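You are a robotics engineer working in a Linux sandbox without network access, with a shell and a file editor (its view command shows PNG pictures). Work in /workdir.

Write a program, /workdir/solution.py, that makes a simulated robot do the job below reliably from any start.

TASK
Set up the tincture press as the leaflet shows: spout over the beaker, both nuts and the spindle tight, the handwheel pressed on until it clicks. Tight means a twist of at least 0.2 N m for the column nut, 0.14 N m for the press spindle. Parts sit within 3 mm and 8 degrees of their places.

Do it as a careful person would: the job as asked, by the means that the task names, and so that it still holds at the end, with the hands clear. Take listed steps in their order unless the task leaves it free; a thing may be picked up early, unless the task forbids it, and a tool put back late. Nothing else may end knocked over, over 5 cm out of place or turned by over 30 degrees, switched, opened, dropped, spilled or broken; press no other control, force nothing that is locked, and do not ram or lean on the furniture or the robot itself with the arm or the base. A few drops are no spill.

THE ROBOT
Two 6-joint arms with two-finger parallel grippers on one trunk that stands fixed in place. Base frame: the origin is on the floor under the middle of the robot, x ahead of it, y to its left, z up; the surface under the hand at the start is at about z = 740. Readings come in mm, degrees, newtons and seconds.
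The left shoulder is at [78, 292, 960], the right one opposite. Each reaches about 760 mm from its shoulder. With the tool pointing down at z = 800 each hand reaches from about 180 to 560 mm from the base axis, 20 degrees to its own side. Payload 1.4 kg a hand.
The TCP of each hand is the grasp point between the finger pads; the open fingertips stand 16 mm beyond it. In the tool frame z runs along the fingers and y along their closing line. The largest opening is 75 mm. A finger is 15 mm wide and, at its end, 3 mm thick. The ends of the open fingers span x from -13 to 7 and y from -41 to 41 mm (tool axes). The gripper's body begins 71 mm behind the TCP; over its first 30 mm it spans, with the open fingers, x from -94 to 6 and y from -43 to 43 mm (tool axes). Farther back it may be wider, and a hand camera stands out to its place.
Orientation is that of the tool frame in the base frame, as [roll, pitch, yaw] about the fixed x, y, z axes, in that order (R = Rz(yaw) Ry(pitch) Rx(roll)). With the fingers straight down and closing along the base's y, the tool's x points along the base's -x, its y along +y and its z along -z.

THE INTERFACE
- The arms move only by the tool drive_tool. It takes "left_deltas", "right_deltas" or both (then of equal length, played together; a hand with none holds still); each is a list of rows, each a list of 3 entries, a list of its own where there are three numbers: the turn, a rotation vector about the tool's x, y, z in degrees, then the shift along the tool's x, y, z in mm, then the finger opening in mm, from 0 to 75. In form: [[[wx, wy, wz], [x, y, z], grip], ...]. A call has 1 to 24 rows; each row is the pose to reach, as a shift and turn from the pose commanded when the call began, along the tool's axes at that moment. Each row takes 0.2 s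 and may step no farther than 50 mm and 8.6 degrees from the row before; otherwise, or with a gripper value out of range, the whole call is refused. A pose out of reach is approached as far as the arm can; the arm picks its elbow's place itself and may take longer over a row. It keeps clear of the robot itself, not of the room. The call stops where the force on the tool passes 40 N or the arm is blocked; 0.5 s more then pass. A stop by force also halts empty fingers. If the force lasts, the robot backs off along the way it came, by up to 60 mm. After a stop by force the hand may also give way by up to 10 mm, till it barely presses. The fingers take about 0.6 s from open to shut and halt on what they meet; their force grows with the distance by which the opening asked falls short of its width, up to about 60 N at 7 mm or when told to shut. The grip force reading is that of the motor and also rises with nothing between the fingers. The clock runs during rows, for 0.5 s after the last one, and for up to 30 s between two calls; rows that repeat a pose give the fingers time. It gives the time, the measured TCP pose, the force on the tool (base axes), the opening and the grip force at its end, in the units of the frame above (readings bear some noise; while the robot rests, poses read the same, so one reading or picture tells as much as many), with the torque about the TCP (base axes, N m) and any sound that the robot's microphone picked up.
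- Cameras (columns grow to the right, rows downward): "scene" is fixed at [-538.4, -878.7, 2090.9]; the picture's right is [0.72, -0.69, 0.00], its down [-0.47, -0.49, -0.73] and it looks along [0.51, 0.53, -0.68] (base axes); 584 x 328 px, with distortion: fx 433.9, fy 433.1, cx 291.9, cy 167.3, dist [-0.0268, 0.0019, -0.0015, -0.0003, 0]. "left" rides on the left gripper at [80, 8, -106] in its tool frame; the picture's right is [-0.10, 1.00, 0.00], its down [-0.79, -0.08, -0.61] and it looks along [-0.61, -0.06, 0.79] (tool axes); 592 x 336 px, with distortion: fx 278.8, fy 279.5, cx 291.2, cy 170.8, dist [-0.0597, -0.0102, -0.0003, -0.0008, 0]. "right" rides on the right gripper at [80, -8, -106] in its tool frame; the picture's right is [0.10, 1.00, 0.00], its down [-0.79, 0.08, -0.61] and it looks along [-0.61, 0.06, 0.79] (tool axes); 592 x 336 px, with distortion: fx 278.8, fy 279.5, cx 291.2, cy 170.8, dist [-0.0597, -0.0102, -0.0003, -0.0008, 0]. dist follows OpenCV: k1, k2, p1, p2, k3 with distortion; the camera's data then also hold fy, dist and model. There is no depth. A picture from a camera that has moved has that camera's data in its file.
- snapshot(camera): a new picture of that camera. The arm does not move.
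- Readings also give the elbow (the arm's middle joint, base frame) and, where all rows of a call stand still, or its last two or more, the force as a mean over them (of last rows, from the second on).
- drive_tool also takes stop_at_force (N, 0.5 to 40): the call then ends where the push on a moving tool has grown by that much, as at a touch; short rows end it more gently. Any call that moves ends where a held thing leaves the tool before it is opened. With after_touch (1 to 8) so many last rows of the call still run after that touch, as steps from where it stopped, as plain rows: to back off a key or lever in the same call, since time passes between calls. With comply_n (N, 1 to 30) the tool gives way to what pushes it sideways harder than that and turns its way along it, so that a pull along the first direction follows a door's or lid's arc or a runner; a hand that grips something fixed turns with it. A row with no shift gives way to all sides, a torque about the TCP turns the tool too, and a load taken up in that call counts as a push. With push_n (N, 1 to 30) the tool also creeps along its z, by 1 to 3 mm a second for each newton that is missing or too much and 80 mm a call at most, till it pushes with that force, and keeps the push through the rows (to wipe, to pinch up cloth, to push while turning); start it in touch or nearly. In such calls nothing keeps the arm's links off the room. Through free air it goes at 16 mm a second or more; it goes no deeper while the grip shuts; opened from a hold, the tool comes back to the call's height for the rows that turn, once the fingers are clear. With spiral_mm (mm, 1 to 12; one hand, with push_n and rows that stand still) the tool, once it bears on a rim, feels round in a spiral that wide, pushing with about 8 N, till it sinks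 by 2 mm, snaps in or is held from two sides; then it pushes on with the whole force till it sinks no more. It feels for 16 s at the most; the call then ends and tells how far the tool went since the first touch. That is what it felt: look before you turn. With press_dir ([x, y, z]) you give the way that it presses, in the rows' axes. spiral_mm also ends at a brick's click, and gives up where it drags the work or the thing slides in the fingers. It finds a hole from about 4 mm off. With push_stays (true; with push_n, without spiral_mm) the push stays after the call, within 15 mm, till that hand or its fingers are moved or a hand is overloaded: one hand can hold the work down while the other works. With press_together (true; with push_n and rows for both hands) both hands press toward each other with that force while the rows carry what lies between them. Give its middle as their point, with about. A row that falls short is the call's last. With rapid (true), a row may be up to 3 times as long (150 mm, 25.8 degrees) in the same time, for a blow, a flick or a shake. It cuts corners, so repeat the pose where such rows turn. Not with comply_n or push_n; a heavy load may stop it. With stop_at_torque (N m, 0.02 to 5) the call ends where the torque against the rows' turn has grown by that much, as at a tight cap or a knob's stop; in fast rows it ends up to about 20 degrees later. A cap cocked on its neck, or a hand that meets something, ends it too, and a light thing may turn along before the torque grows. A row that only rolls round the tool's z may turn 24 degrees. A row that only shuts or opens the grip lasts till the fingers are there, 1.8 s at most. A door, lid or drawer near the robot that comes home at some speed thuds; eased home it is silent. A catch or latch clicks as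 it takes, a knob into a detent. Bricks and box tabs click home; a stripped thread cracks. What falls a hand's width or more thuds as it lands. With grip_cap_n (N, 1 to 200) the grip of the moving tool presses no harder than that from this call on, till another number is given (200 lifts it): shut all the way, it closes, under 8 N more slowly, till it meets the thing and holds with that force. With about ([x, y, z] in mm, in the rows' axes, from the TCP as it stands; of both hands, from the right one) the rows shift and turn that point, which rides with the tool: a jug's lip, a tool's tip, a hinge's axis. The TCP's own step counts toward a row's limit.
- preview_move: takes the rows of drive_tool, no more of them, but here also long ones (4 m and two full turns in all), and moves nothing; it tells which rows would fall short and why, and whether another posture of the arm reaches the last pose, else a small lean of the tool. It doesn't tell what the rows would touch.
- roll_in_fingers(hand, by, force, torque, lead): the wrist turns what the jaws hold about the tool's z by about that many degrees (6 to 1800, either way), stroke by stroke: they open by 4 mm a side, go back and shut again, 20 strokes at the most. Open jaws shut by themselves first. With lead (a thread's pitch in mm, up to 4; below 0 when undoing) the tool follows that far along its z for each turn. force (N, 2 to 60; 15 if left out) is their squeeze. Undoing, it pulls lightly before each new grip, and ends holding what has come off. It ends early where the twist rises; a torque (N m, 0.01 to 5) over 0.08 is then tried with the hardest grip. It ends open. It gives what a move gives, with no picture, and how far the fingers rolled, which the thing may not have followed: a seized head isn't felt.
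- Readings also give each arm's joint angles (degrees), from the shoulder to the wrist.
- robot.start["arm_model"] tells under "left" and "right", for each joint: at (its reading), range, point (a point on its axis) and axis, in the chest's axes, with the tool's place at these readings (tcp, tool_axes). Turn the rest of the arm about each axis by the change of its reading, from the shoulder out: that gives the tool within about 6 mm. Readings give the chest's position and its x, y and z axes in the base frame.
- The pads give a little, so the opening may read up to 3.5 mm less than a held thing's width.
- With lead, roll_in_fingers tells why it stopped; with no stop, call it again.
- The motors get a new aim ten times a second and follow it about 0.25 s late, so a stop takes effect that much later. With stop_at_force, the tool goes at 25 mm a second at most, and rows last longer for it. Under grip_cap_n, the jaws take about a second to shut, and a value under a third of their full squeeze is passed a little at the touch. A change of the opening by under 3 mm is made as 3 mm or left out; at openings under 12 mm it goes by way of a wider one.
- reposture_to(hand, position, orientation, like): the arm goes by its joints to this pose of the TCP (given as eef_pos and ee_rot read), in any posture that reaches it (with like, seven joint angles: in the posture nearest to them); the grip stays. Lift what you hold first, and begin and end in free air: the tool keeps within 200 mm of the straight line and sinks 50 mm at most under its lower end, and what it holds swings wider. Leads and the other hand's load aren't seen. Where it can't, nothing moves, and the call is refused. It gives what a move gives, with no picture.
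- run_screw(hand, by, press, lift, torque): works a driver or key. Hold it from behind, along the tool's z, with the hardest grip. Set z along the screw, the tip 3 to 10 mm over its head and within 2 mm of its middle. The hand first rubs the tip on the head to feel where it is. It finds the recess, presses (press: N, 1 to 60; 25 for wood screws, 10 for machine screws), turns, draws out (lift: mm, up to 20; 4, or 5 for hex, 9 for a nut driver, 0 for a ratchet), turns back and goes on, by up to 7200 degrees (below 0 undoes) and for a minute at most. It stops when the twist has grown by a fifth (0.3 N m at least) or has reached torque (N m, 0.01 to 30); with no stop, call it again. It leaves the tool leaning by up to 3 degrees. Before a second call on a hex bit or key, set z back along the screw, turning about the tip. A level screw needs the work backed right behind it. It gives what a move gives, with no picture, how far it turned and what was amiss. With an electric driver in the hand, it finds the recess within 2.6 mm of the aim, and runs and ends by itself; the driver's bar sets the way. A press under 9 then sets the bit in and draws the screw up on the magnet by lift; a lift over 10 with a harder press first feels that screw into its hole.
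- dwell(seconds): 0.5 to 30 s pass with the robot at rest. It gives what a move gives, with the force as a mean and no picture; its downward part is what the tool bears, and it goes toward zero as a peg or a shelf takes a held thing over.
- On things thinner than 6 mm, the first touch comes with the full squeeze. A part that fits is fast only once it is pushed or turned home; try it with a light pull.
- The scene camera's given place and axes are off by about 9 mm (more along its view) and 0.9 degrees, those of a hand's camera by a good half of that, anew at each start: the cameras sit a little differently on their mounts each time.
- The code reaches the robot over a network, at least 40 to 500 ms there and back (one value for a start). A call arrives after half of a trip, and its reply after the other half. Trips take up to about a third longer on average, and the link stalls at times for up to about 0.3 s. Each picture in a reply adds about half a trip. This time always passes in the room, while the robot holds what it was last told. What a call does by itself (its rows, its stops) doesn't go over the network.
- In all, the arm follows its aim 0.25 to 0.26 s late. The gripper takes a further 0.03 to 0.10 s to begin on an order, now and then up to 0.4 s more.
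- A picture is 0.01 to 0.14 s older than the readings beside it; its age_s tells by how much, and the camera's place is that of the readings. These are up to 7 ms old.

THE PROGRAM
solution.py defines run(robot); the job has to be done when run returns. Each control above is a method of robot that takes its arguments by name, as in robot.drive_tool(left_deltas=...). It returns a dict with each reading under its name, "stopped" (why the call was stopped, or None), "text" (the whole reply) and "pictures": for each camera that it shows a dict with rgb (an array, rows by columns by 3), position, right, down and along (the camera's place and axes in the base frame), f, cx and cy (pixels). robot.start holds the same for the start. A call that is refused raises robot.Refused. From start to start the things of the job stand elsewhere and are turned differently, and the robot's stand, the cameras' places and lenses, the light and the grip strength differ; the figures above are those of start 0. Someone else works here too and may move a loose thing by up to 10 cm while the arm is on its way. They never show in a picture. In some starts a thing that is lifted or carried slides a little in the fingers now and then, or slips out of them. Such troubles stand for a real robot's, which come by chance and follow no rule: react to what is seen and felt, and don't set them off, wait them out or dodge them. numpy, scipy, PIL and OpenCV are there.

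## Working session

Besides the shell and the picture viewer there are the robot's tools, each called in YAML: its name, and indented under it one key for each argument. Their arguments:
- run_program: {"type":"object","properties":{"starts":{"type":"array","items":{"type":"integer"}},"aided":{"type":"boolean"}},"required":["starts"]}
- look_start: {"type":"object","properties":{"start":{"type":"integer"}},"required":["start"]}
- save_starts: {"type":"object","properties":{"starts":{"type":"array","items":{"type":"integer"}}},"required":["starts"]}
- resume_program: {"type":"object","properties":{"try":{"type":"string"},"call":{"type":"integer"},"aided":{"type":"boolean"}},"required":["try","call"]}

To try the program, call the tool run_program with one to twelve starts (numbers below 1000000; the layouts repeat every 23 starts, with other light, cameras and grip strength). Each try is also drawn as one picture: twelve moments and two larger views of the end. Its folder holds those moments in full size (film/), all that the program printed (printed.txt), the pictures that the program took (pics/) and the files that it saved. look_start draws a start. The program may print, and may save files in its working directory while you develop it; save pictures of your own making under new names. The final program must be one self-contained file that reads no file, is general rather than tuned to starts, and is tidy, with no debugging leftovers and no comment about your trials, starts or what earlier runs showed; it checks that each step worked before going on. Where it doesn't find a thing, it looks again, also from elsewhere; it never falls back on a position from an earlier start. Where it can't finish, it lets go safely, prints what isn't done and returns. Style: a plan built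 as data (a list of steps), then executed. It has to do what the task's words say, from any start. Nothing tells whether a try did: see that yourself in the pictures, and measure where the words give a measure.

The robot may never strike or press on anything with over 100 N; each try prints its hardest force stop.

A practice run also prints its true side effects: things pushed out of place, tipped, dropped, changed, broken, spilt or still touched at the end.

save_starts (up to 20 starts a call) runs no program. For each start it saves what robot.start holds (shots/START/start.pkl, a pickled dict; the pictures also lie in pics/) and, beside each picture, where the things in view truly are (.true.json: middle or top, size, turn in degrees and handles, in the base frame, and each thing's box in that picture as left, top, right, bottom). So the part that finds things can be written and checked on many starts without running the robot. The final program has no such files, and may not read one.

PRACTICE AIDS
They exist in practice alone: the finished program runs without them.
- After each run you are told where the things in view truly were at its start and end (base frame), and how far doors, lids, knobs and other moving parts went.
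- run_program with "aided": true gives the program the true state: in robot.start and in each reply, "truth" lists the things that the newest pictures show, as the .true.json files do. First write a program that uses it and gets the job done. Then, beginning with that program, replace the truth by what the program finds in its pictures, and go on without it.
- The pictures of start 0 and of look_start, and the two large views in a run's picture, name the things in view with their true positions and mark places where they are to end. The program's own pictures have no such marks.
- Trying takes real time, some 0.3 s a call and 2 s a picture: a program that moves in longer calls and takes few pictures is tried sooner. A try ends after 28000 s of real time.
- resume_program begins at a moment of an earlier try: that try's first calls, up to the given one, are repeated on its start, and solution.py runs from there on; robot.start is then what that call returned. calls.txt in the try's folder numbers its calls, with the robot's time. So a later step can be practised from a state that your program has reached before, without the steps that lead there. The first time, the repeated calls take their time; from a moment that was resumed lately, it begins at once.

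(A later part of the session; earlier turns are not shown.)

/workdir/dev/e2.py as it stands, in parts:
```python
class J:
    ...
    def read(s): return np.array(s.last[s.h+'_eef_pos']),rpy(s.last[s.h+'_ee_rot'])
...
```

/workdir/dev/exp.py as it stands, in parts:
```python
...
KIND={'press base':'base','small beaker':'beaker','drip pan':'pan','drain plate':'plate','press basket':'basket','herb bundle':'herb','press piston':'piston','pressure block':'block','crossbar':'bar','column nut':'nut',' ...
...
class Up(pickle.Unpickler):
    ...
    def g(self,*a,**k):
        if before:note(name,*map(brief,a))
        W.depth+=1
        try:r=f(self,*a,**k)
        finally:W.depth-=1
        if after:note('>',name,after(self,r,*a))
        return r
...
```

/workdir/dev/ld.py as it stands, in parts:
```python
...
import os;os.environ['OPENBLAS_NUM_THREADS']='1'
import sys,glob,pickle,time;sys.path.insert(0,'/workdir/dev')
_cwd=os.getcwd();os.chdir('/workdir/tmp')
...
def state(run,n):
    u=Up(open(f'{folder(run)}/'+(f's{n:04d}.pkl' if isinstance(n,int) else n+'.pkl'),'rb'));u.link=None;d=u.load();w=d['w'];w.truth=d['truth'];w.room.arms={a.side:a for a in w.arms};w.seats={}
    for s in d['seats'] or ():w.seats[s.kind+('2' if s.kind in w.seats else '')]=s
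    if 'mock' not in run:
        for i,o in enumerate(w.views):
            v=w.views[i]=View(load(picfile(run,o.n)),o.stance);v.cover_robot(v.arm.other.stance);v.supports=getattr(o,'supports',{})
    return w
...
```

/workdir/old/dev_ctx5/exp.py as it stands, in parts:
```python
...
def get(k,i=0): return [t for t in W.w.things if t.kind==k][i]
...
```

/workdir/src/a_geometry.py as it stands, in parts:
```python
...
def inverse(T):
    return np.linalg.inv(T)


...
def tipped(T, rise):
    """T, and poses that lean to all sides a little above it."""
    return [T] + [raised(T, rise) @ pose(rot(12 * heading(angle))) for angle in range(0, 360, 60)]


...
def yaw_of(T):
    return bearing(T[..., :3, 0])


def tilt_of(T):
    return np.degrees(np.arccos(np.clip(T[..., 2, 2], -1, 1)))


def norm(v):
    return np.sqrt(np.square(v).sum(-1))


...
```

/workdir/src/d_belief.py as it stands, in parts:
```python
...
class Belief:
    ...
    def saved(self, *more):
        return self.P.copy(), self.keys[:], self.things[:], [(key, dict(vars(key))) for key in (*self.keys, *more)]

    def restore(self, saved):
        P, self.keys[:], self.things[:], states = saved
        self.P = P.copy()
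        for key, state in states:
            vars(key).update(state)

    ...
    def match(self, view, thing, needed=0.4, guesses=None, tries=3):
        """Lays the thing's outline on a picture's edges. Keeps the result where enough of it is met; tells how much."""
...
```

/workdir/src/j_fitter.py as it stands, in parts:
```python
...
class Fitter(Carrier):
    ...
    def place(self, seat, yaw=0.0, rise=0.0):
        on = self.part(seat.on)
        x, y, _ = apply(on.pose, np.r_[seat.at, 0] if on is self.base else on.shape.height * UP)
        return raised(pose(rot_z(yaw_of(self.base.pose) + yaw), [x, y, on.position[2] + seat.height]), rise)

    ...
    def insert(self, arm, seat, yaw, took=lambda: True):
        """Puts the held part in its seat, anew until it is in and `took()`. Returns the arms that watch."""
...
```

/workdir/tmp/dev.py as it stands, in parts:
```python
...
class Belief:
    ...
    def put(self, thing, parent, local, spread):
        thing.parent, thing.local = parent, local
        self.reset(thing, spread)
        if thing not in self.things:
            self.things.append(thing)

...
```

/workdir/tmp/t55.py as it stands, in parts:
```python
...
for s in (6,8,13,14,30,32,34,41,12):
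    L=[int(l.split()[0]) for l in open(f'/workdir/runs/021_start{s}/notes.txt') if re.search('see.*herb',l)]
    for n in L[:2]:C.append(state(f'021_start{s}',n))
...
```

```bash
cd /workdir; cat > tmp/t56.py <<'E'
import sys;sys.path.insert(0,'/workdir/dev')
from ld import *
import re
for s in map(int,sys.argv[1:]):
    L=[l for l in open(f'/workdir/runs/021_start{s}/notes.txt').read().split('\n') if '#' not in l]
    for i,l in enumerate(L):
        if ' let_go ' in l and ' base ' in l and i+1<len(L) and ' see ' in L[i+1]:
            kind=re.findall(r'(\w+) s\d\.\d\d',L[i+1])[-1]
            if kind in('nut','spindle','base'):continue
            n=int(L[i+1].split()[0]);w=state(f'021_start{s}',n);seat=w.seats[kind];t=seat.thing
            tr=[x for x in w.truth if KIND.get(x['name'])==kind][0]
            out=[];seated=inverse(w.base.pose)@w.place(seat,yaw_of(t.local) if kind not in('pan','bar') else 180*round(yaw_of(t.local)/180))
            for g,sp in(([seated],(1,1,1,.5,.5,2)),([t.local],(1.5,1.5,1.5,2,2,2)),(tipped(seated,5)[1:],(1.5,1.5,1.5,2,2,2))):
                sv=w.belief.saved();w.belief.put(t,w.base,g[0],sp);sup=[]
                for v in w.views:sup.append(w.belief.match(v,t,0.4,g if max(sup+[0])<.4 and len(g)>1 else None))
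                D=inverse(w.place(seat))@t.pose;out.append((np.mean(sup),f'{norm(D[:2,3]):.1f} z{D[2,3]:.1f} t{tilt_of(D):.0f}'));w.belief.restore(sv)
            r=max(out[1][0],out[2][0])/max(out[0][0],.01)
            if r>1.04 or tr['tilt']>2:print(s,n,kind,'z',tr['centre'][2]-740,'tilt',tr['tilt'],f'ratio {r:.2f}',*[f'| {a:.2f} {b}' for a,b in out],flush=True)
E
python tmp/t56.py 6 8 12 13 14 15 > tmp/o1.txt & python tmp/t56.py 26 30 32 34 41 43 > tmp/o2.txt; wait; cat tmp/o1.txt tmp/o2.txt
```

```text
6 109 pan z 73.0 tilt 0 ratio 1.04 | 0.66 0.6 z0.2 t1 | 0.69 0.8 z0.1 t2 | 0.45 0.4 z9.8 t14
6 147 plate z 70.0 tilt 0 ratio 1.17 | 0.58 1.2 z0.1 t0 | 0.68 1.3 z0.1 t4 | 0.56 0.8 z3.7 t11
8 195 plate z 70.0 tilt 0 ratio 1.28 | 0.67 1.0 z-1.4 t1 | 0.86 1.2 z-1.9 t2 | 0.58 1.4 z0.4 t7
8 234 basket z 100.0 tilt 0 ratio 1.19 | 0.66 0.7 z2.2 t0 | 0.79 0.5 z1.7 t1 | 0.55 2.5 z1.4 t14
8 300 piston z 138.0 tilt 0 ratio 1.10 | 0.74 0.4 z-1.2 t1 | 0.81 0.1 z-1.4 t2 | 0.64 1.7 z1.6 t9
12 168 beaker z 40.0 tilt 0 ratio 1.05 | 0.69 1.3 z0.5 t0 | 0.72 1.6 z0.5 t0 | 0.53 2.8 z2.2 t6
12 292 plate z 70.0 tilt 0 ratio 1.06 | 0.67 0.3 z-1.2 t0 | 0.70 0.8 z-1.8 t2 | 0.50 2.1 z1.5 t9
13 221 plate z 70.0 tilt 0 ratio 1.06 | 0.74 0.1 z-1.5 t0 | 0.78 0.3 z-1.6 t1 | 0.52 2.2 z0.9 t6
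13 318 herb z 99.0 tilt 0 ratio 1.31 | 0.36 1.2 z1.2 t0 | 0.44 2.1 z1.0 t2 | 0.48 2.6 z11.1 t13
13 363 piston z 138.0 tilt 0 ratio 1.07 | 0.66 1.2 z-0.4 t0 | 0.70 0.9 z-1.0 t2 | 0.48 0.3 z4.9 t11
14 97 beaker z 40.0 tilt 0 ratio 1.12 | 0.59 0.7 z0.1 t1 | 0.66 1.0 z0.2 t1 | 0.48 0.7 z4.6 t11
14 164 pan z 73.0 tilt 0 ratio 1.10 | 0.64 0.4 z0.3 t1 | 0.70 1.9 z-0.8 t2 | 0.36 3.0 z1.2 t11
15 171 plate z 75.0 tilt 13 ratio 1.34 | 0.53 2.5 z1.4 t0 | 0.68 4.3 z2.8 t6 | 0.72 3.4 z3.6 t12
26 227 plate z 70.0 tilt 0 ratio 1.21 | 0.60 0.3 z-2.3 t0 | 0.73 2.0 z-3.3 t1 | 0.46 0.6 z4.1 t16
26 294 herb z 99.0 tilt 0 ratio 1.18 | 0.49 0.5 z0.1 t0 | 0.58 1.1 z-0.2 t5 | 0.51 2.2 z1.1 t11
30 186 pan z 73.0 tilt 0 ratio 1.07 | 0.69 0.6 z0.4 t1 | 0.74 1.2 z0.5 t1 | 0.49 2.0 z0.1 t7
30 321 plate z 75.0 tilt 13 ratio 2.20 | 0.35 2.0 z1.7 t0 | 0.54 7.4 z3.9 t3 | 0.76 3.9 z4.5 t11
30 368 plate z 70.0 tilt 0 ratio 1.09 | 0.56 1.2 z-1.7 t0 | 0.61 1.4 z-2.1 t0 | 0.58 0.6 z4.2 t13
30 647 piston z 138.0 tilt 0 ratio 1.11 | 0.69 0.9 z-1.4 t0 | 0.77 1.2 z-1.3 t2 | 0.55 2.5 z4.6 t13
30 682 block z 160.0 tilt 3 ratio 0.98 | 0.82 0.4 z-0.1 t0 | 0.80 0.5 z-0.1 t0 | 0.58 1.3 z1.9 t6
32 110 beaker z 40.0 tilt 0 ratio 1.10 | 0.71 0.6 z0.2 t1 | 0.78 1.9 z0.4 t1 | 0.63 2.6 z1.2 t6
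32 277 herb z 99.0 tilt 0 ratio 1.82 | 0.39 1.7 z-0.9 t0 | 0.72 3.9 z-1.5 t3 | 0.52 3.0 z3.9 t16
34 155 beaker z 40.0 tilt 0 ratio 1.04 | 0.71 2.0 z0.1 t0 | 0.73 2.6 z-0.0 t1 | 0.50 3.3 z3.8 t3
34 375 plate z 70.0 tilt 0 ratio 1.20 | 0.49 1.4 z-0.6 t0 | 0.56 1.9 z-1.2 t1 | 0.59 2.2 z3.2 t10
34 496 herb z 99.0 tilt 0 ratio 1.11 | 0.69 0.9 z0.3 t0 | 0.76 2.7 z-0.2 t3 | 0.50 0.6 z4.2 t12
41 217 plate z 75.0 tilt 13 ratio 1.63 | 0.49 1.2 z1.0 t0 | 0.57 2.8 z1.9 t4 | 0.80 3.7 z3.1 t14
41 346 herb z 105.0 tilt 4 ratio 2.39 | 0.39 2.1 z2.5 t0 | 0.92 1.8 z5.5 t3 | 0.84 0.4 z5.6 t6
43 88 beaker z 40.0 tilt 0 ratio 1.39 | 0.45 0.6 z1.5 t1 | 0.54 3.9 z4.9 t4 | 0.62 2.6 z4.5 t4
43 122 beaker z 40.0 tilt 0 ratio 1.04 | 0.83 0.8 z1.5 t1 | 0.83 1.0 z1.7 t1 | 0.87 0.6 z1.8 t2
43 216 plate z 75.0 tilt 13 ratio 1.89 | 0.36 1.6 z-0.6 t0 | 0.43 3.6 z0.3 t5 | 0.68 3.4 z3.6 t13
```

```bash
cd /workdir && ls && wc -l src/* && cat src/j_fitter.py
```

```text
__pycache__
dev
mk.sh
old
pics
runs
shots
solution.py
src
start0
tmp
   191 src/a_geometry.py
   250 src/b_shapes.py
   256 src/c_vision.py
   213 src/d_belief.py
   239 src/e_arms.py
   320 src/f_planning.py
   168 src/g_finding.py
   175 src/h_scout.py
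   348 src/i_carrier.py
   313 src/j_fitter.py
    72 src/k_plan.py
  2545 total


# ---------------------------------------------------------------- putting the press together

# Where to try, in mm from the seat's middle, when a part will not go in.
FEELERS = ((0, 0, 0), (0, 0, 0), (1, 0, 0), (-1, 0, 0), (0, 1, 0), (0, -1, 0))
# Forces (N) and sizes of shaking that ease a part down once it has entered.
EASINGS = ((3, 1.3), (3, 2.0), (5, 1.3), (2, 2.6), (6, 2.0))
# Grips for turning an upright part.
TWIST_GRIPS = {"nut": pinch(3, 6, np.arange(0.0, 61, 5)), "spindle": pinch(62, 6, np.arange(0.0, 91, 7.5))}


@dataclass(eq=False)
class Seat:
    """Where a part belongs. `entry`, `halt` and `slack` are heights above its home."""
    kind: str
    on: str  # the part that it is centred on
    height: float  # of its underside over that part's
    entry: float  # where it first meets what guides it
    halt: float = 0.0  # how far the hand takes it
    slack: float = 1.8  # how much higher still counts as in
    at: tuple = PEDESTAL
    marks: tuple = ((0.0, 0.0, 0.0),)  # the points of the part that are lined up
    aim: float = 1.0  # how exactly it must be lined up
    reach: float = 430.0  # up to which distance from the shoulder the arm is exact enough
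    pitch: float = 0.0  # of its thread
    twist: float = 0.0  # N m that it is tightened to
    thing: Thing = None

    def strain(self, distance):
        return (np.maximum(distance - self.reach, 0) / 80) ** 2 + (np.maximum(275 - distance, 0) / 40) ** 2


class Fitter(Carrier):
    """Seats, screws on and presses on the parts."""

    def part_for(self, seat):
        """The part for a seat; of the nuts, one that is still loose."""
        if seat.thing is None:
            loose = [thing for thing in self.parts if thing.kind == seat.kind and thing.parent is None]
            return min(loose, key=lambda thing: norm(thing.position - self.place(seat)[:3, 3]))
        return seat.thing

    def place(self, seat, yaw=0.0, rise=0.0):
        on = self.part(seat.on)
        x, y, _ = apply(on.pose, np.r_[seat.at, 0] if on is self.base else on.shape.height * UP)
        return raised(pose(rot_z(yaw_of(self.base.pose) + yaw), [x, y, on.position[2] + seat.height]), rise)

    def rise(self, seat):
        return seat.thing.position[2] - self.place(seat)[2, 3]

    def place_base(self, seats):
        """Draws the base to where the arms work well on those seats and all of it is surely on the table."""
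        def merit(places):
            overhang = on_map(self.room.off_table, apply(places, foot_of(self.base))).max(-1)
            total = (np.maximum(overhang - 3, 0) / 7) ** 2
            for seat in seats:
                spot, part = apply(places, np.r_[seat.at, 0]), self.part_for(seat)
                far = [reach_of(side, part.middle) > 590 and side != self.nearest_side(part) for side in SIGN]
                reaches = [reach_of(side, spot) for side in SIGN]
                total += np.min([seat.strain(reach) + RELAY * relay for reach, relay in zip(reaches, far)], 0)
                total += (np.maximum(np.max(reaches, 0) - seat.reach - 150, 0) / 200) ** 2
            return total

        for _ in range(4):
            if not self.haul(self.base, merit, merit(self.base.pose) - RELAY):
                break

    def seating(self, seat):
        """Prices an arm's grips for seating the part."""
        def costs(side, grips):
            T, entry = self.place(seat, 0, seat.halt), seat.entry - seat.halt
            if seat.pitch:
                found = self.room.sweeps(side, seat.thing, T, grips, 0, entry + HOVER, 135)[0]
            else:
                found = self.room.seat_costs(side, seat.thing, T @ HANDLING[seat.kind].spins, grips, entry).min(0)
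            return found + seat.strain(reach_of(side, T[:3, 3]))

        return costs

    def watch(self, arm, seat):
        """Brings the other hand's camera to look at the seat from the side. Returns the arms that see it."""
        points = apply(self.place(seat, 0, seat.entry + np.array([-12.0, -4, 4, 12, 20])), np.array(seat.marks))
        q = self.room.vantage(arm.other, 0, points.reshape(-1, 3), [15, 28, 42], [260, 320, 390, 480], crosswise=True)
        return [arm, arm.other] if self.reaches(arm.other, q, 0) else [arm]

    def see_seat(self, arm, eyes, seat, slip=1.0):
        return self.see_held(arm, eyes, self.base, self.part(seat.on), slip=slip)

    def touch_down(self, arm, eyes, seat, yaw, aside):
        """Lines the part up just over its seat, then lowers it by the shoulder alone, while friction holds the rest."""
        thing, marks = seat.thing, np.array(seat.marks)
        for patience in (0.8, 1.0, 1.2, 1.5, 2.0):
            arc = twists(arm.side, arm.stance.true_joints(), thing.position)[:3, 1]
            q = solve(arm.side, shifted(self.place(seat, yaw, seat.entry), aside) @ inverse(thing.local))
            if self.room.clearances(arm.side, q[None], arm.opening)[0, 2:].min() < -4:
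                raise Setback(f"the {seat.kind} has turned too far in the fingers")
            arm.settle(forward(arm.side, q + [0, 6 / arc[2], 0, 0, 0, 0]), speed=8)
            self.see_seat(arm, eyes, seat, 0.3)
            off = apply(thing.pose, marks) - apply(self.place(seat, yaw, seat.entry), marks) - aside
            above = off[:, 2].mean()
            if norm((off - arc * above / arc[2])[:, :2]).max() < patience * seat.aim:
                break
        q = arm.aim.copy()
        q[1] = arm.joints[1] - (above + 4) / arc[2] - arm.sag[1] + STICTION[1] * arm.friction[1] + 0.3
        arm.run(list(np.linspace(arm.aim, q, 6)[1:]) + [q])
        self.see_seat(arm, eyes, seat, 0.5)

    def ease_down(self, arm, eyes, seat, yaw):
        """Pushes the part lightly and shakes it. Tells whether it went all the way in."""
        thing = seat.thing
        for number, (force, shake) in enumerate(EASINGS):
            rise = self.rise(seat)
            if number > 1:
                arm.glide(self.place(seat, yaw, rise + 3) @ inverse(thing.local), speed=4)
            to = seat.halt if rise < seat.entry - 3 else max(seat.halt, seat.entry - 8)
            arm.bear([self.place(seat, yaw, to) @ inverse(thing.local)], thing.local[:3, 3],
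                     -force * UP * (seat.kind != "herb"), shake=shake)
            self.see_seat(arm, eyes, seat)
            if self.rise(seat) < seat.halt + seat.slack:
                return True
            if self.rise(seat) > seat.entry - 3:
                return False
        return False

    def insert(self, arm, seat, yaw, took=lambda: True):
        """Puts the held part in its seat, anew until it is in and `took()`. Returns the arms that watch."""
        thing = seat.thing
        self.make_way(arm)
        self.travel(arm, self.place(seat, yaw, seat.entry + HOVER) @ inverse(thing.local))
        for aside in FEELERS:
            eyes = self.watch(arm, seat)
            if not self.see_seat(arm, eyes, seat):
                raise Setback(f"the {seat.kind} does not show in the fingers")
            self.touch_down(arm, eyes, seat, yaw, (1 + self.whim) * np.array(aside))
            if self.ease_down(arm, eyes, seat, yaw) and took():
                return eyes
            arm.bear([self.place(seat, yaw, seat.entry + 9) @ inverse(thing.local)], thing.local[:3, 3], 0 * UP, 6, 1.3)
        raise Setback(f"the {seat.kind} would not go in")

    def stack(self, seat):
        """Sets a part in its seat, lets go, and looks whether it sits right."""
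        thing = seat.thing = self.part_for(seat)
        arm, spins = self.fetch(thing, self.seating(seat)), HANDLING[seat.kind].spins
        costs = self.room.seat_costs(arm.side, thing, self.place(seat, 0, seat.halt) @ spins, inverse(thing.local)[None],
                                     seat.entry - seat.halt)
        yaw = HANDLING[seat.kind].turns[self.best(costs)[0]]
        try:
            eyes = self.insert(arm, seat, yaw)
        except Setback:
            eyes = [arm]
            if not arm.empty or norm((thing.position - self.place(seat)[:3, 3])[:2]) > 15:
                raise
        arm.relax()
        self.belief.put(thing, self.base, inverse(self.base.pose) @ raised(thing.pose, -seat.halt), (1.5, 1.5, 1.5, 2, 2, 2))
        self.let_go(arm)
        self.inspect(eyes, seat, yaw)

    def inspect(self, eyes, seat, yaw):
        """Looks whether a part that has been let go sits right, if need be also from above."""
        thing, wanted = seat.thing, (self.base, self.part(seat.on), seat.thing)
        seated = inverse(self.base.pose) @ self.place(seat, yaw_of(thing.local))
        guesses = [thing.local, *tipped(seated, 5)]
        self.see(eyes[::-1], *wanted, guesses=guesses)
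        if thing.support < 0.4:
            self.examine(apply(thing.pose, thing.shape.height * UP), 210, *wanted, guesses=guesses)
        if thing.support < 0.3:
            self.mislay(thing)
            raise Setback(f"the {seat.kind} is not in its seat")
        miss = inverse(self.place(seat, yaw)) @ thing.pose
        flaw = max(norm(miss[:2, 3]) / 4, miss[2, 3] / (seat.slack + 1), tilt_of(miss) / 4,
                   abs(yaw_of(miss)) / 5 if seat.kind == "pan" else 0)
        if flaw > 1 + self.whim / 3 and thing.support >= 0.4 and seat.kind != "herb":
            raise Setback(f"the {seat.kind} sits askew")
        self.settle_in(seat, max(0, self.rise(seat)) if seat.kind == "wheel" else 0)
        for view in self.views:
            self.belief.match(view, thing, 0.5)

    def settle_in(self, seat, rise):
        """Takes the part to stand upright on its seat's axis."""
        T = pose(rot_z(yaw_of(seat.thing.pose)), self.place(seat, 0, rise)[:3, 3])
        self.belief.put(seat.thing, self.base, inverse(self.base.pose) @ T, (0.7, 0.7, 1, 0.4, 0.4, 2))

    def turn(self, arm, T, grip, first, last, force, **options):
        """Swings the hand round a part at T to the last of two yaws, bearing down. Returns the yaw that it gets to."""
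        def yaw():
            middle = (first + last) / 2
            return middle + wrap(yaw_of(inverse(T) @ arm.pose @ inverse(grip)) - middle)

        hands = T @ pose(rot_z(np.linspace(yaw(), last, 17)[1:])) @ grip
        with contextlib.suppress(Stop):
            arm.bear(list(hands), apply(inverse(grip), grip[2, 3] * UP), -force * UP, speed=35, **options)
        return yaw()

    def start_thread(self, seat):
        """Sets the part on its thread and turns it until a light pull no longer lifts it."""
        thing = seat.thing
        arm = self.fetch(thing, self.seating(seat))
        (cost,), (first,), (last,) = self.room.sweeps(
            arm.side, thing, self.place(seat, 0, seat.halt), inverse(thing.local)[None], 0, seat.entry + HOVER - seat.halt, 135)

        def took():
            self.park(arm.other)
            T, grip = self.place(seat, 0, self.rise(seat)), inverse(thing.local)
            self.turn(arm, T, grip, first, last, 4)
            height = thing.position[2]
            arm.bear([arm.pose], thing.local[:3, 3], 4 * UP, shake=1.3)
            lifted = thing.position[2] - height
            arm.relax()
            if lifted > 4:
                self.turn(arm, raised(T, lifted), grip, last, first, 0)
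            return lifted <= 4

        self.insert(arm, seat, first, took)
        self.settle_in(seat, seat.halt - 1)
        self.belief.loosen(thing, (0, 0, 1.7, 0, 0, 0))
        self.let_go(arm)

    def screw_on(self, seat):
        """Starts a part on its thread and turns it, stroke by stroke, until the twist stops one stroke after the other."""
        thing = seat.thing = self.part_for(seat)
        if thing.parent is not self.base:
            self.start_thread(seat)
        handling, grips, rise = HANDLING[seat.kind], TWIST_GRIPS[seat.kind], max(self.rise(seat), 0)
        sweeps = np.array([self.room.sweeps(arm.side, thing, self.place(seat, 0, rise), grips, rise, 0, 210) for arm in self.arms])
        a, g = self.best(sweeps[:, 0] + (180 - tilt_of(grips)) / 50)
        arm, grip, (first, last) = self.arms[a], grips[g], sweeps[a, 1:, g]
        self.make_way(arm)
        self.travel(arm, backed_off(self.place(seat, first, rise) @ grip, 30), handling.loose)
        self.see([arm], self.base, thing)
        stalls, at_home = 0, 0.0
        for _ in range(int((rise / seat.pitch + 3) * 360 / (first - last) * 1.5)):
            T = self.place(seat, 0, max(self.rise(seat), 0))
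            if norm(arm.pose[:3, 3] - (T @ pose(rot_z(first)) @ grip)[:3, 3]) > 2.5:
                arm.settle(T @ pose(rot_z(first)) @ grip, speed=10)
            angle = first - self.stroke(arm, seat, T, grip, first, last)
            self.settle_in(seat, max(self.rise(seat) - seat.pitch * angle / 360, 0))
            self.turn(arm, self.place(seat, 0, self.rise(seat)), grip, last, first, 0)
            self.see([arm], self.base, thing)
            at_home += angle * (self.rise(seat) < seat.slack / 2)
            stalls = (stalls + 1) * (angle < first - last - 8 and self.rise(seat) < 2 * seat.slack)
            if stalls >= (2 if angle < 25 else 3) or at_home > 360 * (1 + seat.slack / seat.pitch):
                return self.withdraw(arm, 30)
        raise Setback(f"the {seat.kind} did not come tight")

    def stroke(self, arm, seat, T, grip, first, last):
        """Grips, turns until the twist is enough, and lets go. Returns the yaw that the hand gets to."""
        handling, near = HANDLING[seat.kind], self.rise(seat) < seat.slack + seat.pitch / 2
        arm.jaws(0, 3, grip_cap_n=handling.force)
        if not handling.fits(arm.opening):
            gone = arm.opening < handling.width / 2
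            arm.jaws(handling.loose)
            if gone:
                self.withdraw(arm, 45)
                self.mislay(seat.thing)
            raise Setback(f"the jaws missed the {seat.kind}")
        yaw = self.turn(arm, T, grip, first, last, 2, turn=3 if near else 8, stop_at_torque=seat.twist * (2 - near))
        arm.run([arm.joints - arm.sag] * 4, [0, 0, handling.loose, handling.loose])
        return yaw

    def press_on(self, seat):
        """Sets a part in its seat and presses on its middle, harder and harder, until it clicks."""
        if seat.thing is None or seat.thing.parent is not self.base:
            self.link.clicks = 0
            self.stack(seat)
        if self.link.clicks:
            return
        thing, top = seat.thing, seat.thing.shape.height * UP
        hands = pokes(apply(thing.pose, top) + 2 * UP, ANY_TURN, np.arange(0.0, 61, 5), [0])
        tips = apply(inverse(hands), apply(thing.pose, top))
        costs = [self.room.costs(arm.side, [hands, backed_off(hands, 25)], 0)
                 + [norm(arm.strain(q, tip, UP)) * 4 for q, tip in zip(solve(arm.side, hands), tips)] for arm in self.arms]
        a, k = self.best(np.array(costs))
        arm, hold = self.arms[a], inverse(thing.pose) @ hands[k]
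        self.make_way(arm)
        self.travel(arm, backed_off(hands[k], 25), 0)
        self.see([arm], self.base, thing)
        arm.settle(thing.pose @ hold, speed=6)
        for force in (4, 10, 15, 20, 25, 30, 35):
            if not self.link.clicks:
                arm.bear([raised(thing.pose @ hold, -3)], tips[k], -force * UP, shake=1.0)
        arm.relax()
        self.withdraw(arm, 30)
        if not self.link.clicks:
            raise Setback(f"the {seat.kind} did not click")

    def mislay(self, thing):
        """Looks on the table for a part that has fallen."""
        thing.fell = True
        self.belief.lay(thing, lying(thing.kind, *thing.middle[:2]), 10)
        self.search(thing, [], norm(CELLS - thing.middle[:2]) < 200)

    def recover(self):
        """Frees the hands after a setback; what one of them holds is set down on the table."""
        for arm in self.arms:
            thing = arm.held
            arm.relax()
            if thing is None:
                if self.elbow_room(arm) < 15:
                    arm.jaws(min(75, arm.opening + 12), 3)
                    self.withdraw(arm, 45)
            elif arm.empty:
                arm.held, thing.parent, thing.local = None, None, lying(thing.kind, *thing.middle[:2])
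                self.withdraw(arm, 45)
                self.mislay(thing)
            else:
                if arm.slack(solve(arm.side, raised(arm.pose, 30))) > 0:
                    arm.glide(raised(arm.pose, 30), speed=6)
                self.set_down(arm, *self.room.stops(thing))

    def clear_off(self):
        for arm in self.arms:
            self.make_way(arm)
```

```bash
cd /workdir && cat src/d_belief.py src/h_scout.py
```

```text
# ---------------------------------------------------------------- what is known, and how well

PLAY = np.array([0.22, 0.2, 0.25, 0.3, 0.35, 0.25])


def doubt_on_table(T, size):
    """The spread of a part's pose T, in mm and degrees along its own axes, where it lies on the table."""
    return size * np.array([0.1, 1, 1, 1, 0.1, 0.1] if on_its_side(tilt_of(T)) else [1, 1, 0.01, 0.01, 0.01, 0.8])


def offset_prior(side):
    """The joints' true angles differ from the readings in ways that turn the hand more than they shift it."""
    q = np.array([0.0, 16, 82, 82, 90, 0])
    J = twists(side, q, forward(side, q)[:3, 3]) / np.array([3, 3, 3, 2, 1.7, 3])[:, None]
    return inverse(J.T @ J)


def frame_twists(T, origin, about):
    """Per mm and degree along a frame's own axes: the shift of a point riding on it, and its turn."""
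    R = T[:3, :3]
    return np.block([[R, np.radians(np.cross(R.T, about - origin)).T], [0 * R, R]])


class Belief:
    """A Kalman filter over the arms' errors and the things' poses, with six unknowns for each."""

    def __init__(self):
        self.keys, self.P, self.things = [], np.zeros((0, 0)), []

    def block(self, key):
        first = 6 * self.keys.index(key)
        return slice(first, first + 6)

    def reset(self, key, spread):
        """Starts afresh on a key, with a covariance or six standard deviations."""
        self.forget(key)
        self.keys.append(key)
        self.P = block_diag(self.P, spread if np.ndim(spread) == 2 else np.diag(np.square(spread)))

    def forget(self, key):
        if key in self.keys:
            self.P = np.delete(np.delete(self.P, self.block(key), 0), self.block(key), 1)
            self.keys.remove(key)

    def loosen(self, key, spread, kept=1.0):
        block = self.block(key)
        self.P[block] *= kept
        self.P[:, block] *= kept
        self.P[block, block] += np.diag(np.square(spread))

    def follow(self, old, new):
        """The play in an arm's joints changes as it moves."""
        moved = norm(new.joints - old.joints)
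        kept = math.exp(-moved / 60) * (1 - 0.3 * min(moved, 1))
        new.play = old.play * kept
        self.keys[self.keys.index(old)] = new
        self.loosen(new, PLAY * math.sqrt(1 - kept ** 2), kept)

    def put(self, thing, parent, local, spread):
        thing.parent, thing.local = parent, local
        self.reset(thing, spread)
        if thing not in self.things:
            self.things.append(thing)

    def lay(self, thing, T, doubt):
        self.put(thing, None, T, doubt_on_table(T, doubt))

    def unsettle(self, thing, doubt):
        self.loosen(thing, doubt_on_table(thing.pose, doubt))

    @contextlib.contextmanager
    def recalling(self, views):
        """Lets pictures be used that were taken from earlier stances."""
        earlier = {view.stance for view in views} - set(self.keys)
        for stance in earlier:
            self.reset(stance, PLAY)
        yield
        for stance in earlier:
            self.forget(stance)

    def saved(self, *more):
        return self.P.copy(), self.keys[:], self.things[:], [(key, dict(vars(key))) for key in (*self.keys, *more)]

    def restore(self, saved):
        P, self.keys[:], self.things[:], states = saved
        self.P = P.copy()
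        for key, state in states:
            vars(key).update(state)

    def nudge(self, step):
        for key, part in zip(self.keys, step.reshape(-1, 6)):
            key.nudge(part)

    def influence(self, owner, about):
        """How each unknown shifts and turns a thing, a view or a stance at a point."""
        M = np.zeros((6, len(self.P)))
        if isinstance(owner, Thing):
            M[:, self.block(owner)] = frame_twists(owner.pose, owner.middle, about)
            M += self.influence(getattr(owner.parent, "stance", owner.parent), about)
        elif isinstance(owner, View):
            M[:, self.block(owner.arm.mount)] = frame_twists(owner.camera(), owner.camera()[:3, 3], about)
            M += self.influence(owner.stance, about)
        elif owner is not None:
            M[:, self.block(owner)] = M[:, self.block(owner.arm)] = twists(owner.arm.side, owner.true_joints(), about)
        return M

    def relation(self, view, thing):
        return self.influence(thing, thing.middle) - self.influence(view, thing.middle)

    def seek(self, view, thing, budget):
        """Scores and changes of the unknowns that bring the thing's outline near edges, each in another way."""
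        points, directions, looks = view.outline(thing, self.things)
        if len(points) < 14:
            return
        T, every, M = thing.pose, 1 + len(points) // 130, self.relation(view, thing)
        world = apply(T, points[::every])
        uv, normals, moves = view.linearise(inverse(view.camera()), world, directions[::every] @ T[:3, :3].T)
        moves = np.concatenate([moves, np.radians(np.cross((world - thing.middle)[..., None], moves, axis=1))], 1)
        root = np.linalg.cholesky(M @ self.P @ M.T + np.diag([0.3, 0.3, 0.3, 0.01, 0.01, 0.01]))
        _, sizes, axes = np.linalg.svd(np.einsum("nik,nk->ni", moves, normals) @ root, full_matrices=False)
        reach, step = 3.5 * sizes / math.sqrt(len(uv)), 1.0
        while np.prod(1 + 2 * np.floor(reach / step)) > budget:
            step *= 1.1
        trials = grid(*[span(3.5, 3.5 * step / r) for r in reach + 1e-9])
        trials = trials[norm(trials) < 4.5]
        motions = (trials @ axes @ root.T).astype(np.float32)
        shifts = np.tensordot(motions, moves.astype(np.float32), (1, 1))
        blur = 1.0 if step < 1.7 else 2.0
        score = view.edge_score(uv.astype(np.float32) + shifts, normals, looks[::every], blur).mean(1)
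        score *= 1 - 0.012 * np.square(trials).sum(1)
        for _ in range(3):
            k = score.argmax()
            if score[k] > 0:
                yield score[k], self.P @ M.T @ np.linalg.solve(root @ root.T, motions[k])
            score[norm((trials - trials[k]) * reach) < 12] = 0

    def refine(self, view, thing, x):
        """Applies a change of the unknowns and improves on it. Tells which share of the outline then meets edges."""
        self.nudge(x)
        for k, reach in enumerate((3, 3, 2, 2)):
            if k in (0, 2):
                outline = view.outline(thing, self.things)
            if len(outline[0]) < 8:
                return 0.0
            H, b, met = self.evidence(view, thing, *outline, reach)
            M = self.relation(view, thing)
            gain = self.P @ M.T @ inverse(np.eye(6) + H @ M @ self.P @ M.T)
            step = gain @ (b + H @ M @ x) - x
            self.nudge(step)
            x = x + step
        P = self.P - gain @ H @ M @ self.P
        self.P = (P + P.T) / 2
        return met / max(len(outline[0]), 24)

    def match(self, view, thing, needed=0.4, guesses=None, tries=3):
        """Lays the thing's outline on a picture's edges. Keeps the result where enough of it is met; tells how much."""
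        before, starts = self.saved(), []
        for thing.local in [thing.local] if guesses is None else guesses:
            starts += [(*start, thing.local) for start in self.seek(view, thing, 12000 if guesses is None else 3000)]
        starts.sort(key=lambda start: -start[0])
        best, after = 0.0, before
        for score, x, local in starts[:tries]:
            if best < 0.62 and score > 0.7 * starts[0][0]:
                self.restore(before)
                thing.local = local
                support = self.refine(view, thing, x)
                if support > 1.25 * best:
                    best, after = support, self.saved()
        self.restore(after if best >= needed else before)
        return best

    def find_spout(self, views, pan, reach, likely=0.0):
        """Turns the pan to where the pictures show its spout; where they don't, to the likeliest hidden place."""
        turns = span(reach, 1.0)
        points, directions, _ = SPOUT.outline(None)
        T = pan.pose @ pose(rot_z(turns))
        points, directions = apply(T, points).reshape(-1, 3), (directions @ T[:, :3, :3].swapaxes(1, 2)).reshape(-1, 3)
        score = -4 * np.tanh(np.abs(wrap(turns - likely)) / 15) - np.abs(wrap(turns - likely)) / 200
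        for view in views:
            uv, normals, moves = view.linearise(inverse(view.camera()), points, directions)
            merit = (view.edge_score(uv, normals, EDGE, 1.0) - 0.12) * view.in_sight(points, self.things)
            score += merit.reshape(len(turns), -1).sum(1) * min(norm(moves).mean(), 1.5) ** 2
        pan.local = pan.local @ pose(rot_z(turns[score.argmax()]))
        turn, block = np.r_[np.radians(np.cross(UP, pan.shape.middle)), UP], self.block(pan)
        self.P[block, block] += 2 * np.outer(turn, turn)
        return score.max()

    def let_slip(self, thing, amount=1.0):
        """A held thing may have slid, mostly up or down, and swung between the pads."""
        B = inverse(frame_twists(thing.local, apply(thing.local, thing.shape.middle), np.zeros(3)))
        up, block = np.r_[thing.parent.pose[2, :3], 0, 0, 0], self.block(thing)
        spread = np.diag(np.square([0.25, 0.1, 0.25, 0.3, 1.5, 0.3])) + 0.3 * np.outer(up, up)
        self.P[block, block] += amount ** 2 * B @ spread @ B.T

    @staticmethod
    def evidence(view, thing, points, directions, looks, reach):
        """What a picture's edges say about a shift and turn of the thing, allowing for flaws of its model."""
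        T, about, camera = thing.pose, thing.middle, view.camera()
        world = apply(T, points)
        uv, normals, moves = view.linearise(inverse(camera), world, directions @ T[:3, :3].T)
        shift, clear = view.find_edges(uv, normals, looks, reach)
        slope = np.einsum("nik,nk->ni", moves, normals)
        J = np.c_[slope, np.radians(np.cross(world - about, slope))]
        weight = clear / (1 + (shift / (0.3 * reach)) ** 2) * 3 / math.sqrt(1 + len(points) / 60)
        H, b = J.T @ (J * weight[:, None]), J.T @ (weight * shift)
        sight = about - camera[:3, 3]
        blur = 0.1 + 0.0004 * norm(sight)
        flaws = block_diag(blur ** 2 * np.eye(3) + np.outer(sight, sight) * (0.4 / thing.shape.radius) ** 2,
                           (40 * blur / thing.shape.radius) ** 2 * np.eye(3))
        damping = inverse(np.eye(6) + H @ flaws)
        return damping @ H, damping @ b, np.count_nonzero((clear > 0.2) & (np.abs(shift) < 1.2))


# ---------------------------------------------------------------- looking and getting about

# Pairs of hand poses (x, y, yaw, pitch) from which the two cameras see all of the table between them.
LOOKOUTS = (((337, 460, -30, 0), (337, -140, -30, 0)), ((380, 300, -35, 3), (380, -380, -60, 8)),
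            ((330, 380, -5, 12), (340, -330, -28, 12)), ((260, 330, 10, 0), (280, -340, 0, 0)),
            ((337, 140, 25, 0), (337, -460, 30, 0)))
SEARCH_POINTS = grid([290.0, 470, 650], span(500, 200), [TABLE + 10])


class Scout:
    """Keeps track of where things are, and takes the arms past them."""

    def __init__(self, robot):
        self.belief, self.link = Belief(), Link(robot)
        self.arms = [Arm(self.link, side, self.belief) for side in SIGN]
        self.things, self.room = self.belief.things, Room(self.belief.things, self.arms)
        self.arms[0].other, self.arms[1].other = self.arms[::-1]
        self.parts = [Thing(kind, pose()) for kind in TONES for _ in range(2 if kind == "nut" else 1)]
        self.base, self.views = self.part("base"), []

    def part(self, kind):
        return next(thing for thing in self.parts if thing.kind == kind)

    def see(self, arms, *wanted, guesses=None):
        """Takes pictures and updates the wanted things, then whatever else shows well. Guesses are for the last."""
        self.views = [arm.look() for arm in arms]
        for thing in self.things:
            thing.support = 0.0
        for view in self.views:
            for thing in dict.fromkeys(wanted):
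                tried = guesses if thing is wanted[-1] and thing.support < 0.4 else None
                view.supports[thing] = self.belief.match(view, thing, 0.4, tried)
                thing.support = max(thing.support, view.supports[thing])
            for thing in self.things:
                if thing not in wanted and norm(thing.middle - view.camera()[:3, 3]) < 420:
                    thing.support = max(thing.support, self.belief.match(view, thing, 0.65, tries=1))
        if wanted and wanted[-1].kind == "pan" and wanted[-1].support >= 0.4:
            self.belief.find_spout(self.views, wanted[-1], 25)
        return all(thing.support >= 0.4 for thing in wanted)

    def elbow_room(self, arm):
        return self.room.margins(arm, arm.stance.true_joints()[None], arm.opening)[0]

    def travel(self, arm, goal, opening=None):
        """Takes the arm to a pose or a posture along a free path."""
        q = solve(arm.side, goal) if goal.ndim == 2 else goal
        if arm.slack(q) < -5:
            raise Setback("a pose is out of reach")
        if opening is not None and opening < arm.opening - 10 and self.elbow_room(arm) > 25:
            arm.jaws(opening, 3)
        path = self.room.route(arm, q, max(opening or 0, arm.opening))
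        arm.droop = 0.6 * arm.droop
        rows = arm.led(arm.pace(path - arm.offset - arm.stance.play, *((25, 6) if arm.held else ())))
        grips = np.where(np.arange(len(rows) + 1) < len(rows) // 2, arm.grip, arm.grip if opening is None else opening)
        arm.run(rows + rows[-1:], grips, free=True)

    def park(self, arm, facing=None):
        """Takes the arm up and aside, out of the other one's way; if asked, with its camera towards a point."""
        angles = SIGN[arm.side] * np.array([20.0, 45, 70, 0])
        places = shoulder(arm.side) + 200 * heading(angles) + 70 * UP
        yaws = angles if facing is None else np.clip(bearing(facing - places), angles - 80, angles + 80)
        q = solve(arm.side, hand_pose(places, yaws, 10))
        q = q[np.minimum(self.room.margins(arm, q, 75), 30).argmax()]
        if norm(q - arm.joints) > 15:
            self.travel(arm, q)

    def make_way(self, arm, facing=None):
        """Parks the other arm; where this one bars its way, this one first."""
        try:
            self.park(arm.other, facing)
        except Barred:
            self.park(arm)
            self.park(arm.other, facing)

    def reaches(self, arm, q, opening):
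        """Takes the arm to a posture that it can do without. Tells whether it got there."""
        try:
            if q is not None and norm(q - arm.joints) > 5:
                self.travel(arm, q, opening)
        except Barred:
            return False
        return q is not None

    def withdraw(self, arm, distance):
        """Draws the hand back from what it is near, as far as the arm's reach allows."""
        shares = np.array([0.2, 0.4, 0.7, 1])
        hands = np.array([backed_off(arm.pose, distance * shares[:, None], climb) for climb in (0.5, 0, 1.5, 50)])
        q = solve(arm.side, hands)
        gaps = np.where(arm.slack(q) > -2, self.room.clearances(arm.side, q, arm.opening)[..., 2:].min(-1), -np.inf)
        merit = np.minimum.accumulate(np.minimum(gaps, 2), 1) + 12 * shares - 0.3 * np.arange(len(hands))[:, None]
        if np.isfinite(merit.max()):
            return arm.glide(hands[best_of(-merit)], speed=10)
        rows = arm.led(arm.pace(np.array([arm.joints, arm.joints - [0, distance / 7, 0, 0, 0, 0]]), 10))
        arm.run(rows + rows[-1:])

    def survey(self):
        """Looks over the table, learns the cameras' places and the arms' errors, and finds the parts."""
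        for arm in self.arms:
            x, y, z = arm.pose[:3, 3]
            arm.regain(solve(arm.side, hand_pose([x, y, max(z, 995)], 0, 8 if z < 1010 else 15)))
        views = []
        for pair in LOOKOUTS:
            goals = [solve(arm.side, hand_pose([x, y, 1000], yaw, pitch)) for arm, (x, y, yaw, pitch) in zip(self.arms, pair)]
            drive({arm: (arm.pace(np.array([arm.aim, q])) + [q], 75) for arm, q in zip(self.arms, goals)})
            views += [arm.look() for arm in self.arms]
        for k, arm in enumerate(self.arms):
            arm.mount.local = find_mount(views[k::2], arm.nominal)
            for view, beside in zip(views[k::2], views[1 - k::2]):
                view.cover_robot(beside.stance)
            arm.table_tone = table_tone(views[k::2])
        line_up(self.belief, views, LANDMARKS, 110)
        line_up(self.belief, views, LANDMARKS + ("nut",), 35)
        with self.belief.recalling(views):
            unclear = [thing for thing in self.parts if not pick_out(self.belief, views, thing, IN_REACH)[0]]
        for arm in self.arms:
            self.belief.loosen(arm, np.full(6, 0.3))
        for thing in unclear:
            if self.base in self.things:
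                self.room.mark_free()
            self.search(thing, views, IN_REACH)
        if self.base not in self.things:
            raise Setback("the base is nowhere to be seen")
        self.room.mark_free()

    def search(self, thing, views, allowed):
        """Looks for a part in some pictures, then more closely at likely places, then all over the table."""
        views, examined, last_seen = list(views), [], thing.middle if thing in self.things else np.zeros(3)
        everywhere = list(SEARCH_POINTS[np.argsort(norm(SEARCH_POINTS - last_seen))])
        while True:
            with self.belief.recalling(views):
                found, likely = pick_out(self.belief, views, thing, allowed if len(examined) < 2 else IN_REACH)
            if found:
                return True
            points = [point for point in likely[:2] + [last_seen] * (thing in self.things) + everywhere
                      if all(norm(point - other) > 70 for other in examined)]
            if not points or len(examined) > 16:
                return False
            examined.append(points[0])
            views += self.examine(points[0], 230 + 1.2 * thing.shape.radius)

    def examine(self, point, distance, *wanted, guesses=None):
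        """A picture of a point from above, if an arm can get one."""
        for arm in sorted(self.arms, key=lambda arm: reach_of(arm.side, point)):
            if arm.held is None and reach_of(arm.side, point) < 800:
                self.make_way(arm)
                q = self.room.vantage(arm, 75, point + grid([-25, 25], [-25, 25], [0]), [35, 52, 66],
                                      distance * np.array([1, 1.2, 1.5]))
                if self.reaches(arm, q, 75):
                    self.see([arm], *wanted, guesses=guesses)
                    return self.views
        return []

    def confirm(self, arm, thing):
        """Looks whether a part, and those beside it, still lie where they did. Tells whether all of them do."""
        before, stance = thing.pose, arm.stance
        if thing.parent is not None:
            self.belief.loosen(thing, (1.5, 1.5, 1.5, 2, 2, 2))
            upright = pose(rot_z(yaw_of(thing.local)), thing.local[:3, 3])
            self.see([arm], self.base, thing, guesses=[thing.local, *tipped(upright, 0)])
            return thing.support >= 0.4
        self.belief.unsettle(thing, 4)
        self.see([arm])
        view, unmoved = self.views[0], True
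        for other in self.room.standing(thing):
            whole = len(other.shape.outline(apply(inverse(other.pose), view.camera()[:3, 3]))[0])
            if (other.support < 0.35 and norm(other.middle - thing.middle) < 200
                    and len(view.outline(other, self.things)[0]) > 0.45 * whole):
                was = other.middle
                pick_out(self.belief, [view], other, norm(CELLS - was[:2]) < 130)
                unmoved &= norm(other.middle - was) < 15
        if not self.search(thing, [view], norm(CELLS - thing.middle[:2]) < 130):
            raise Setback(f"the {thing.kind} is nowhere to be seen")
        return unmoved and arm.stance is stance and row_length(before, thing.pose, 15, 15) < 1
```

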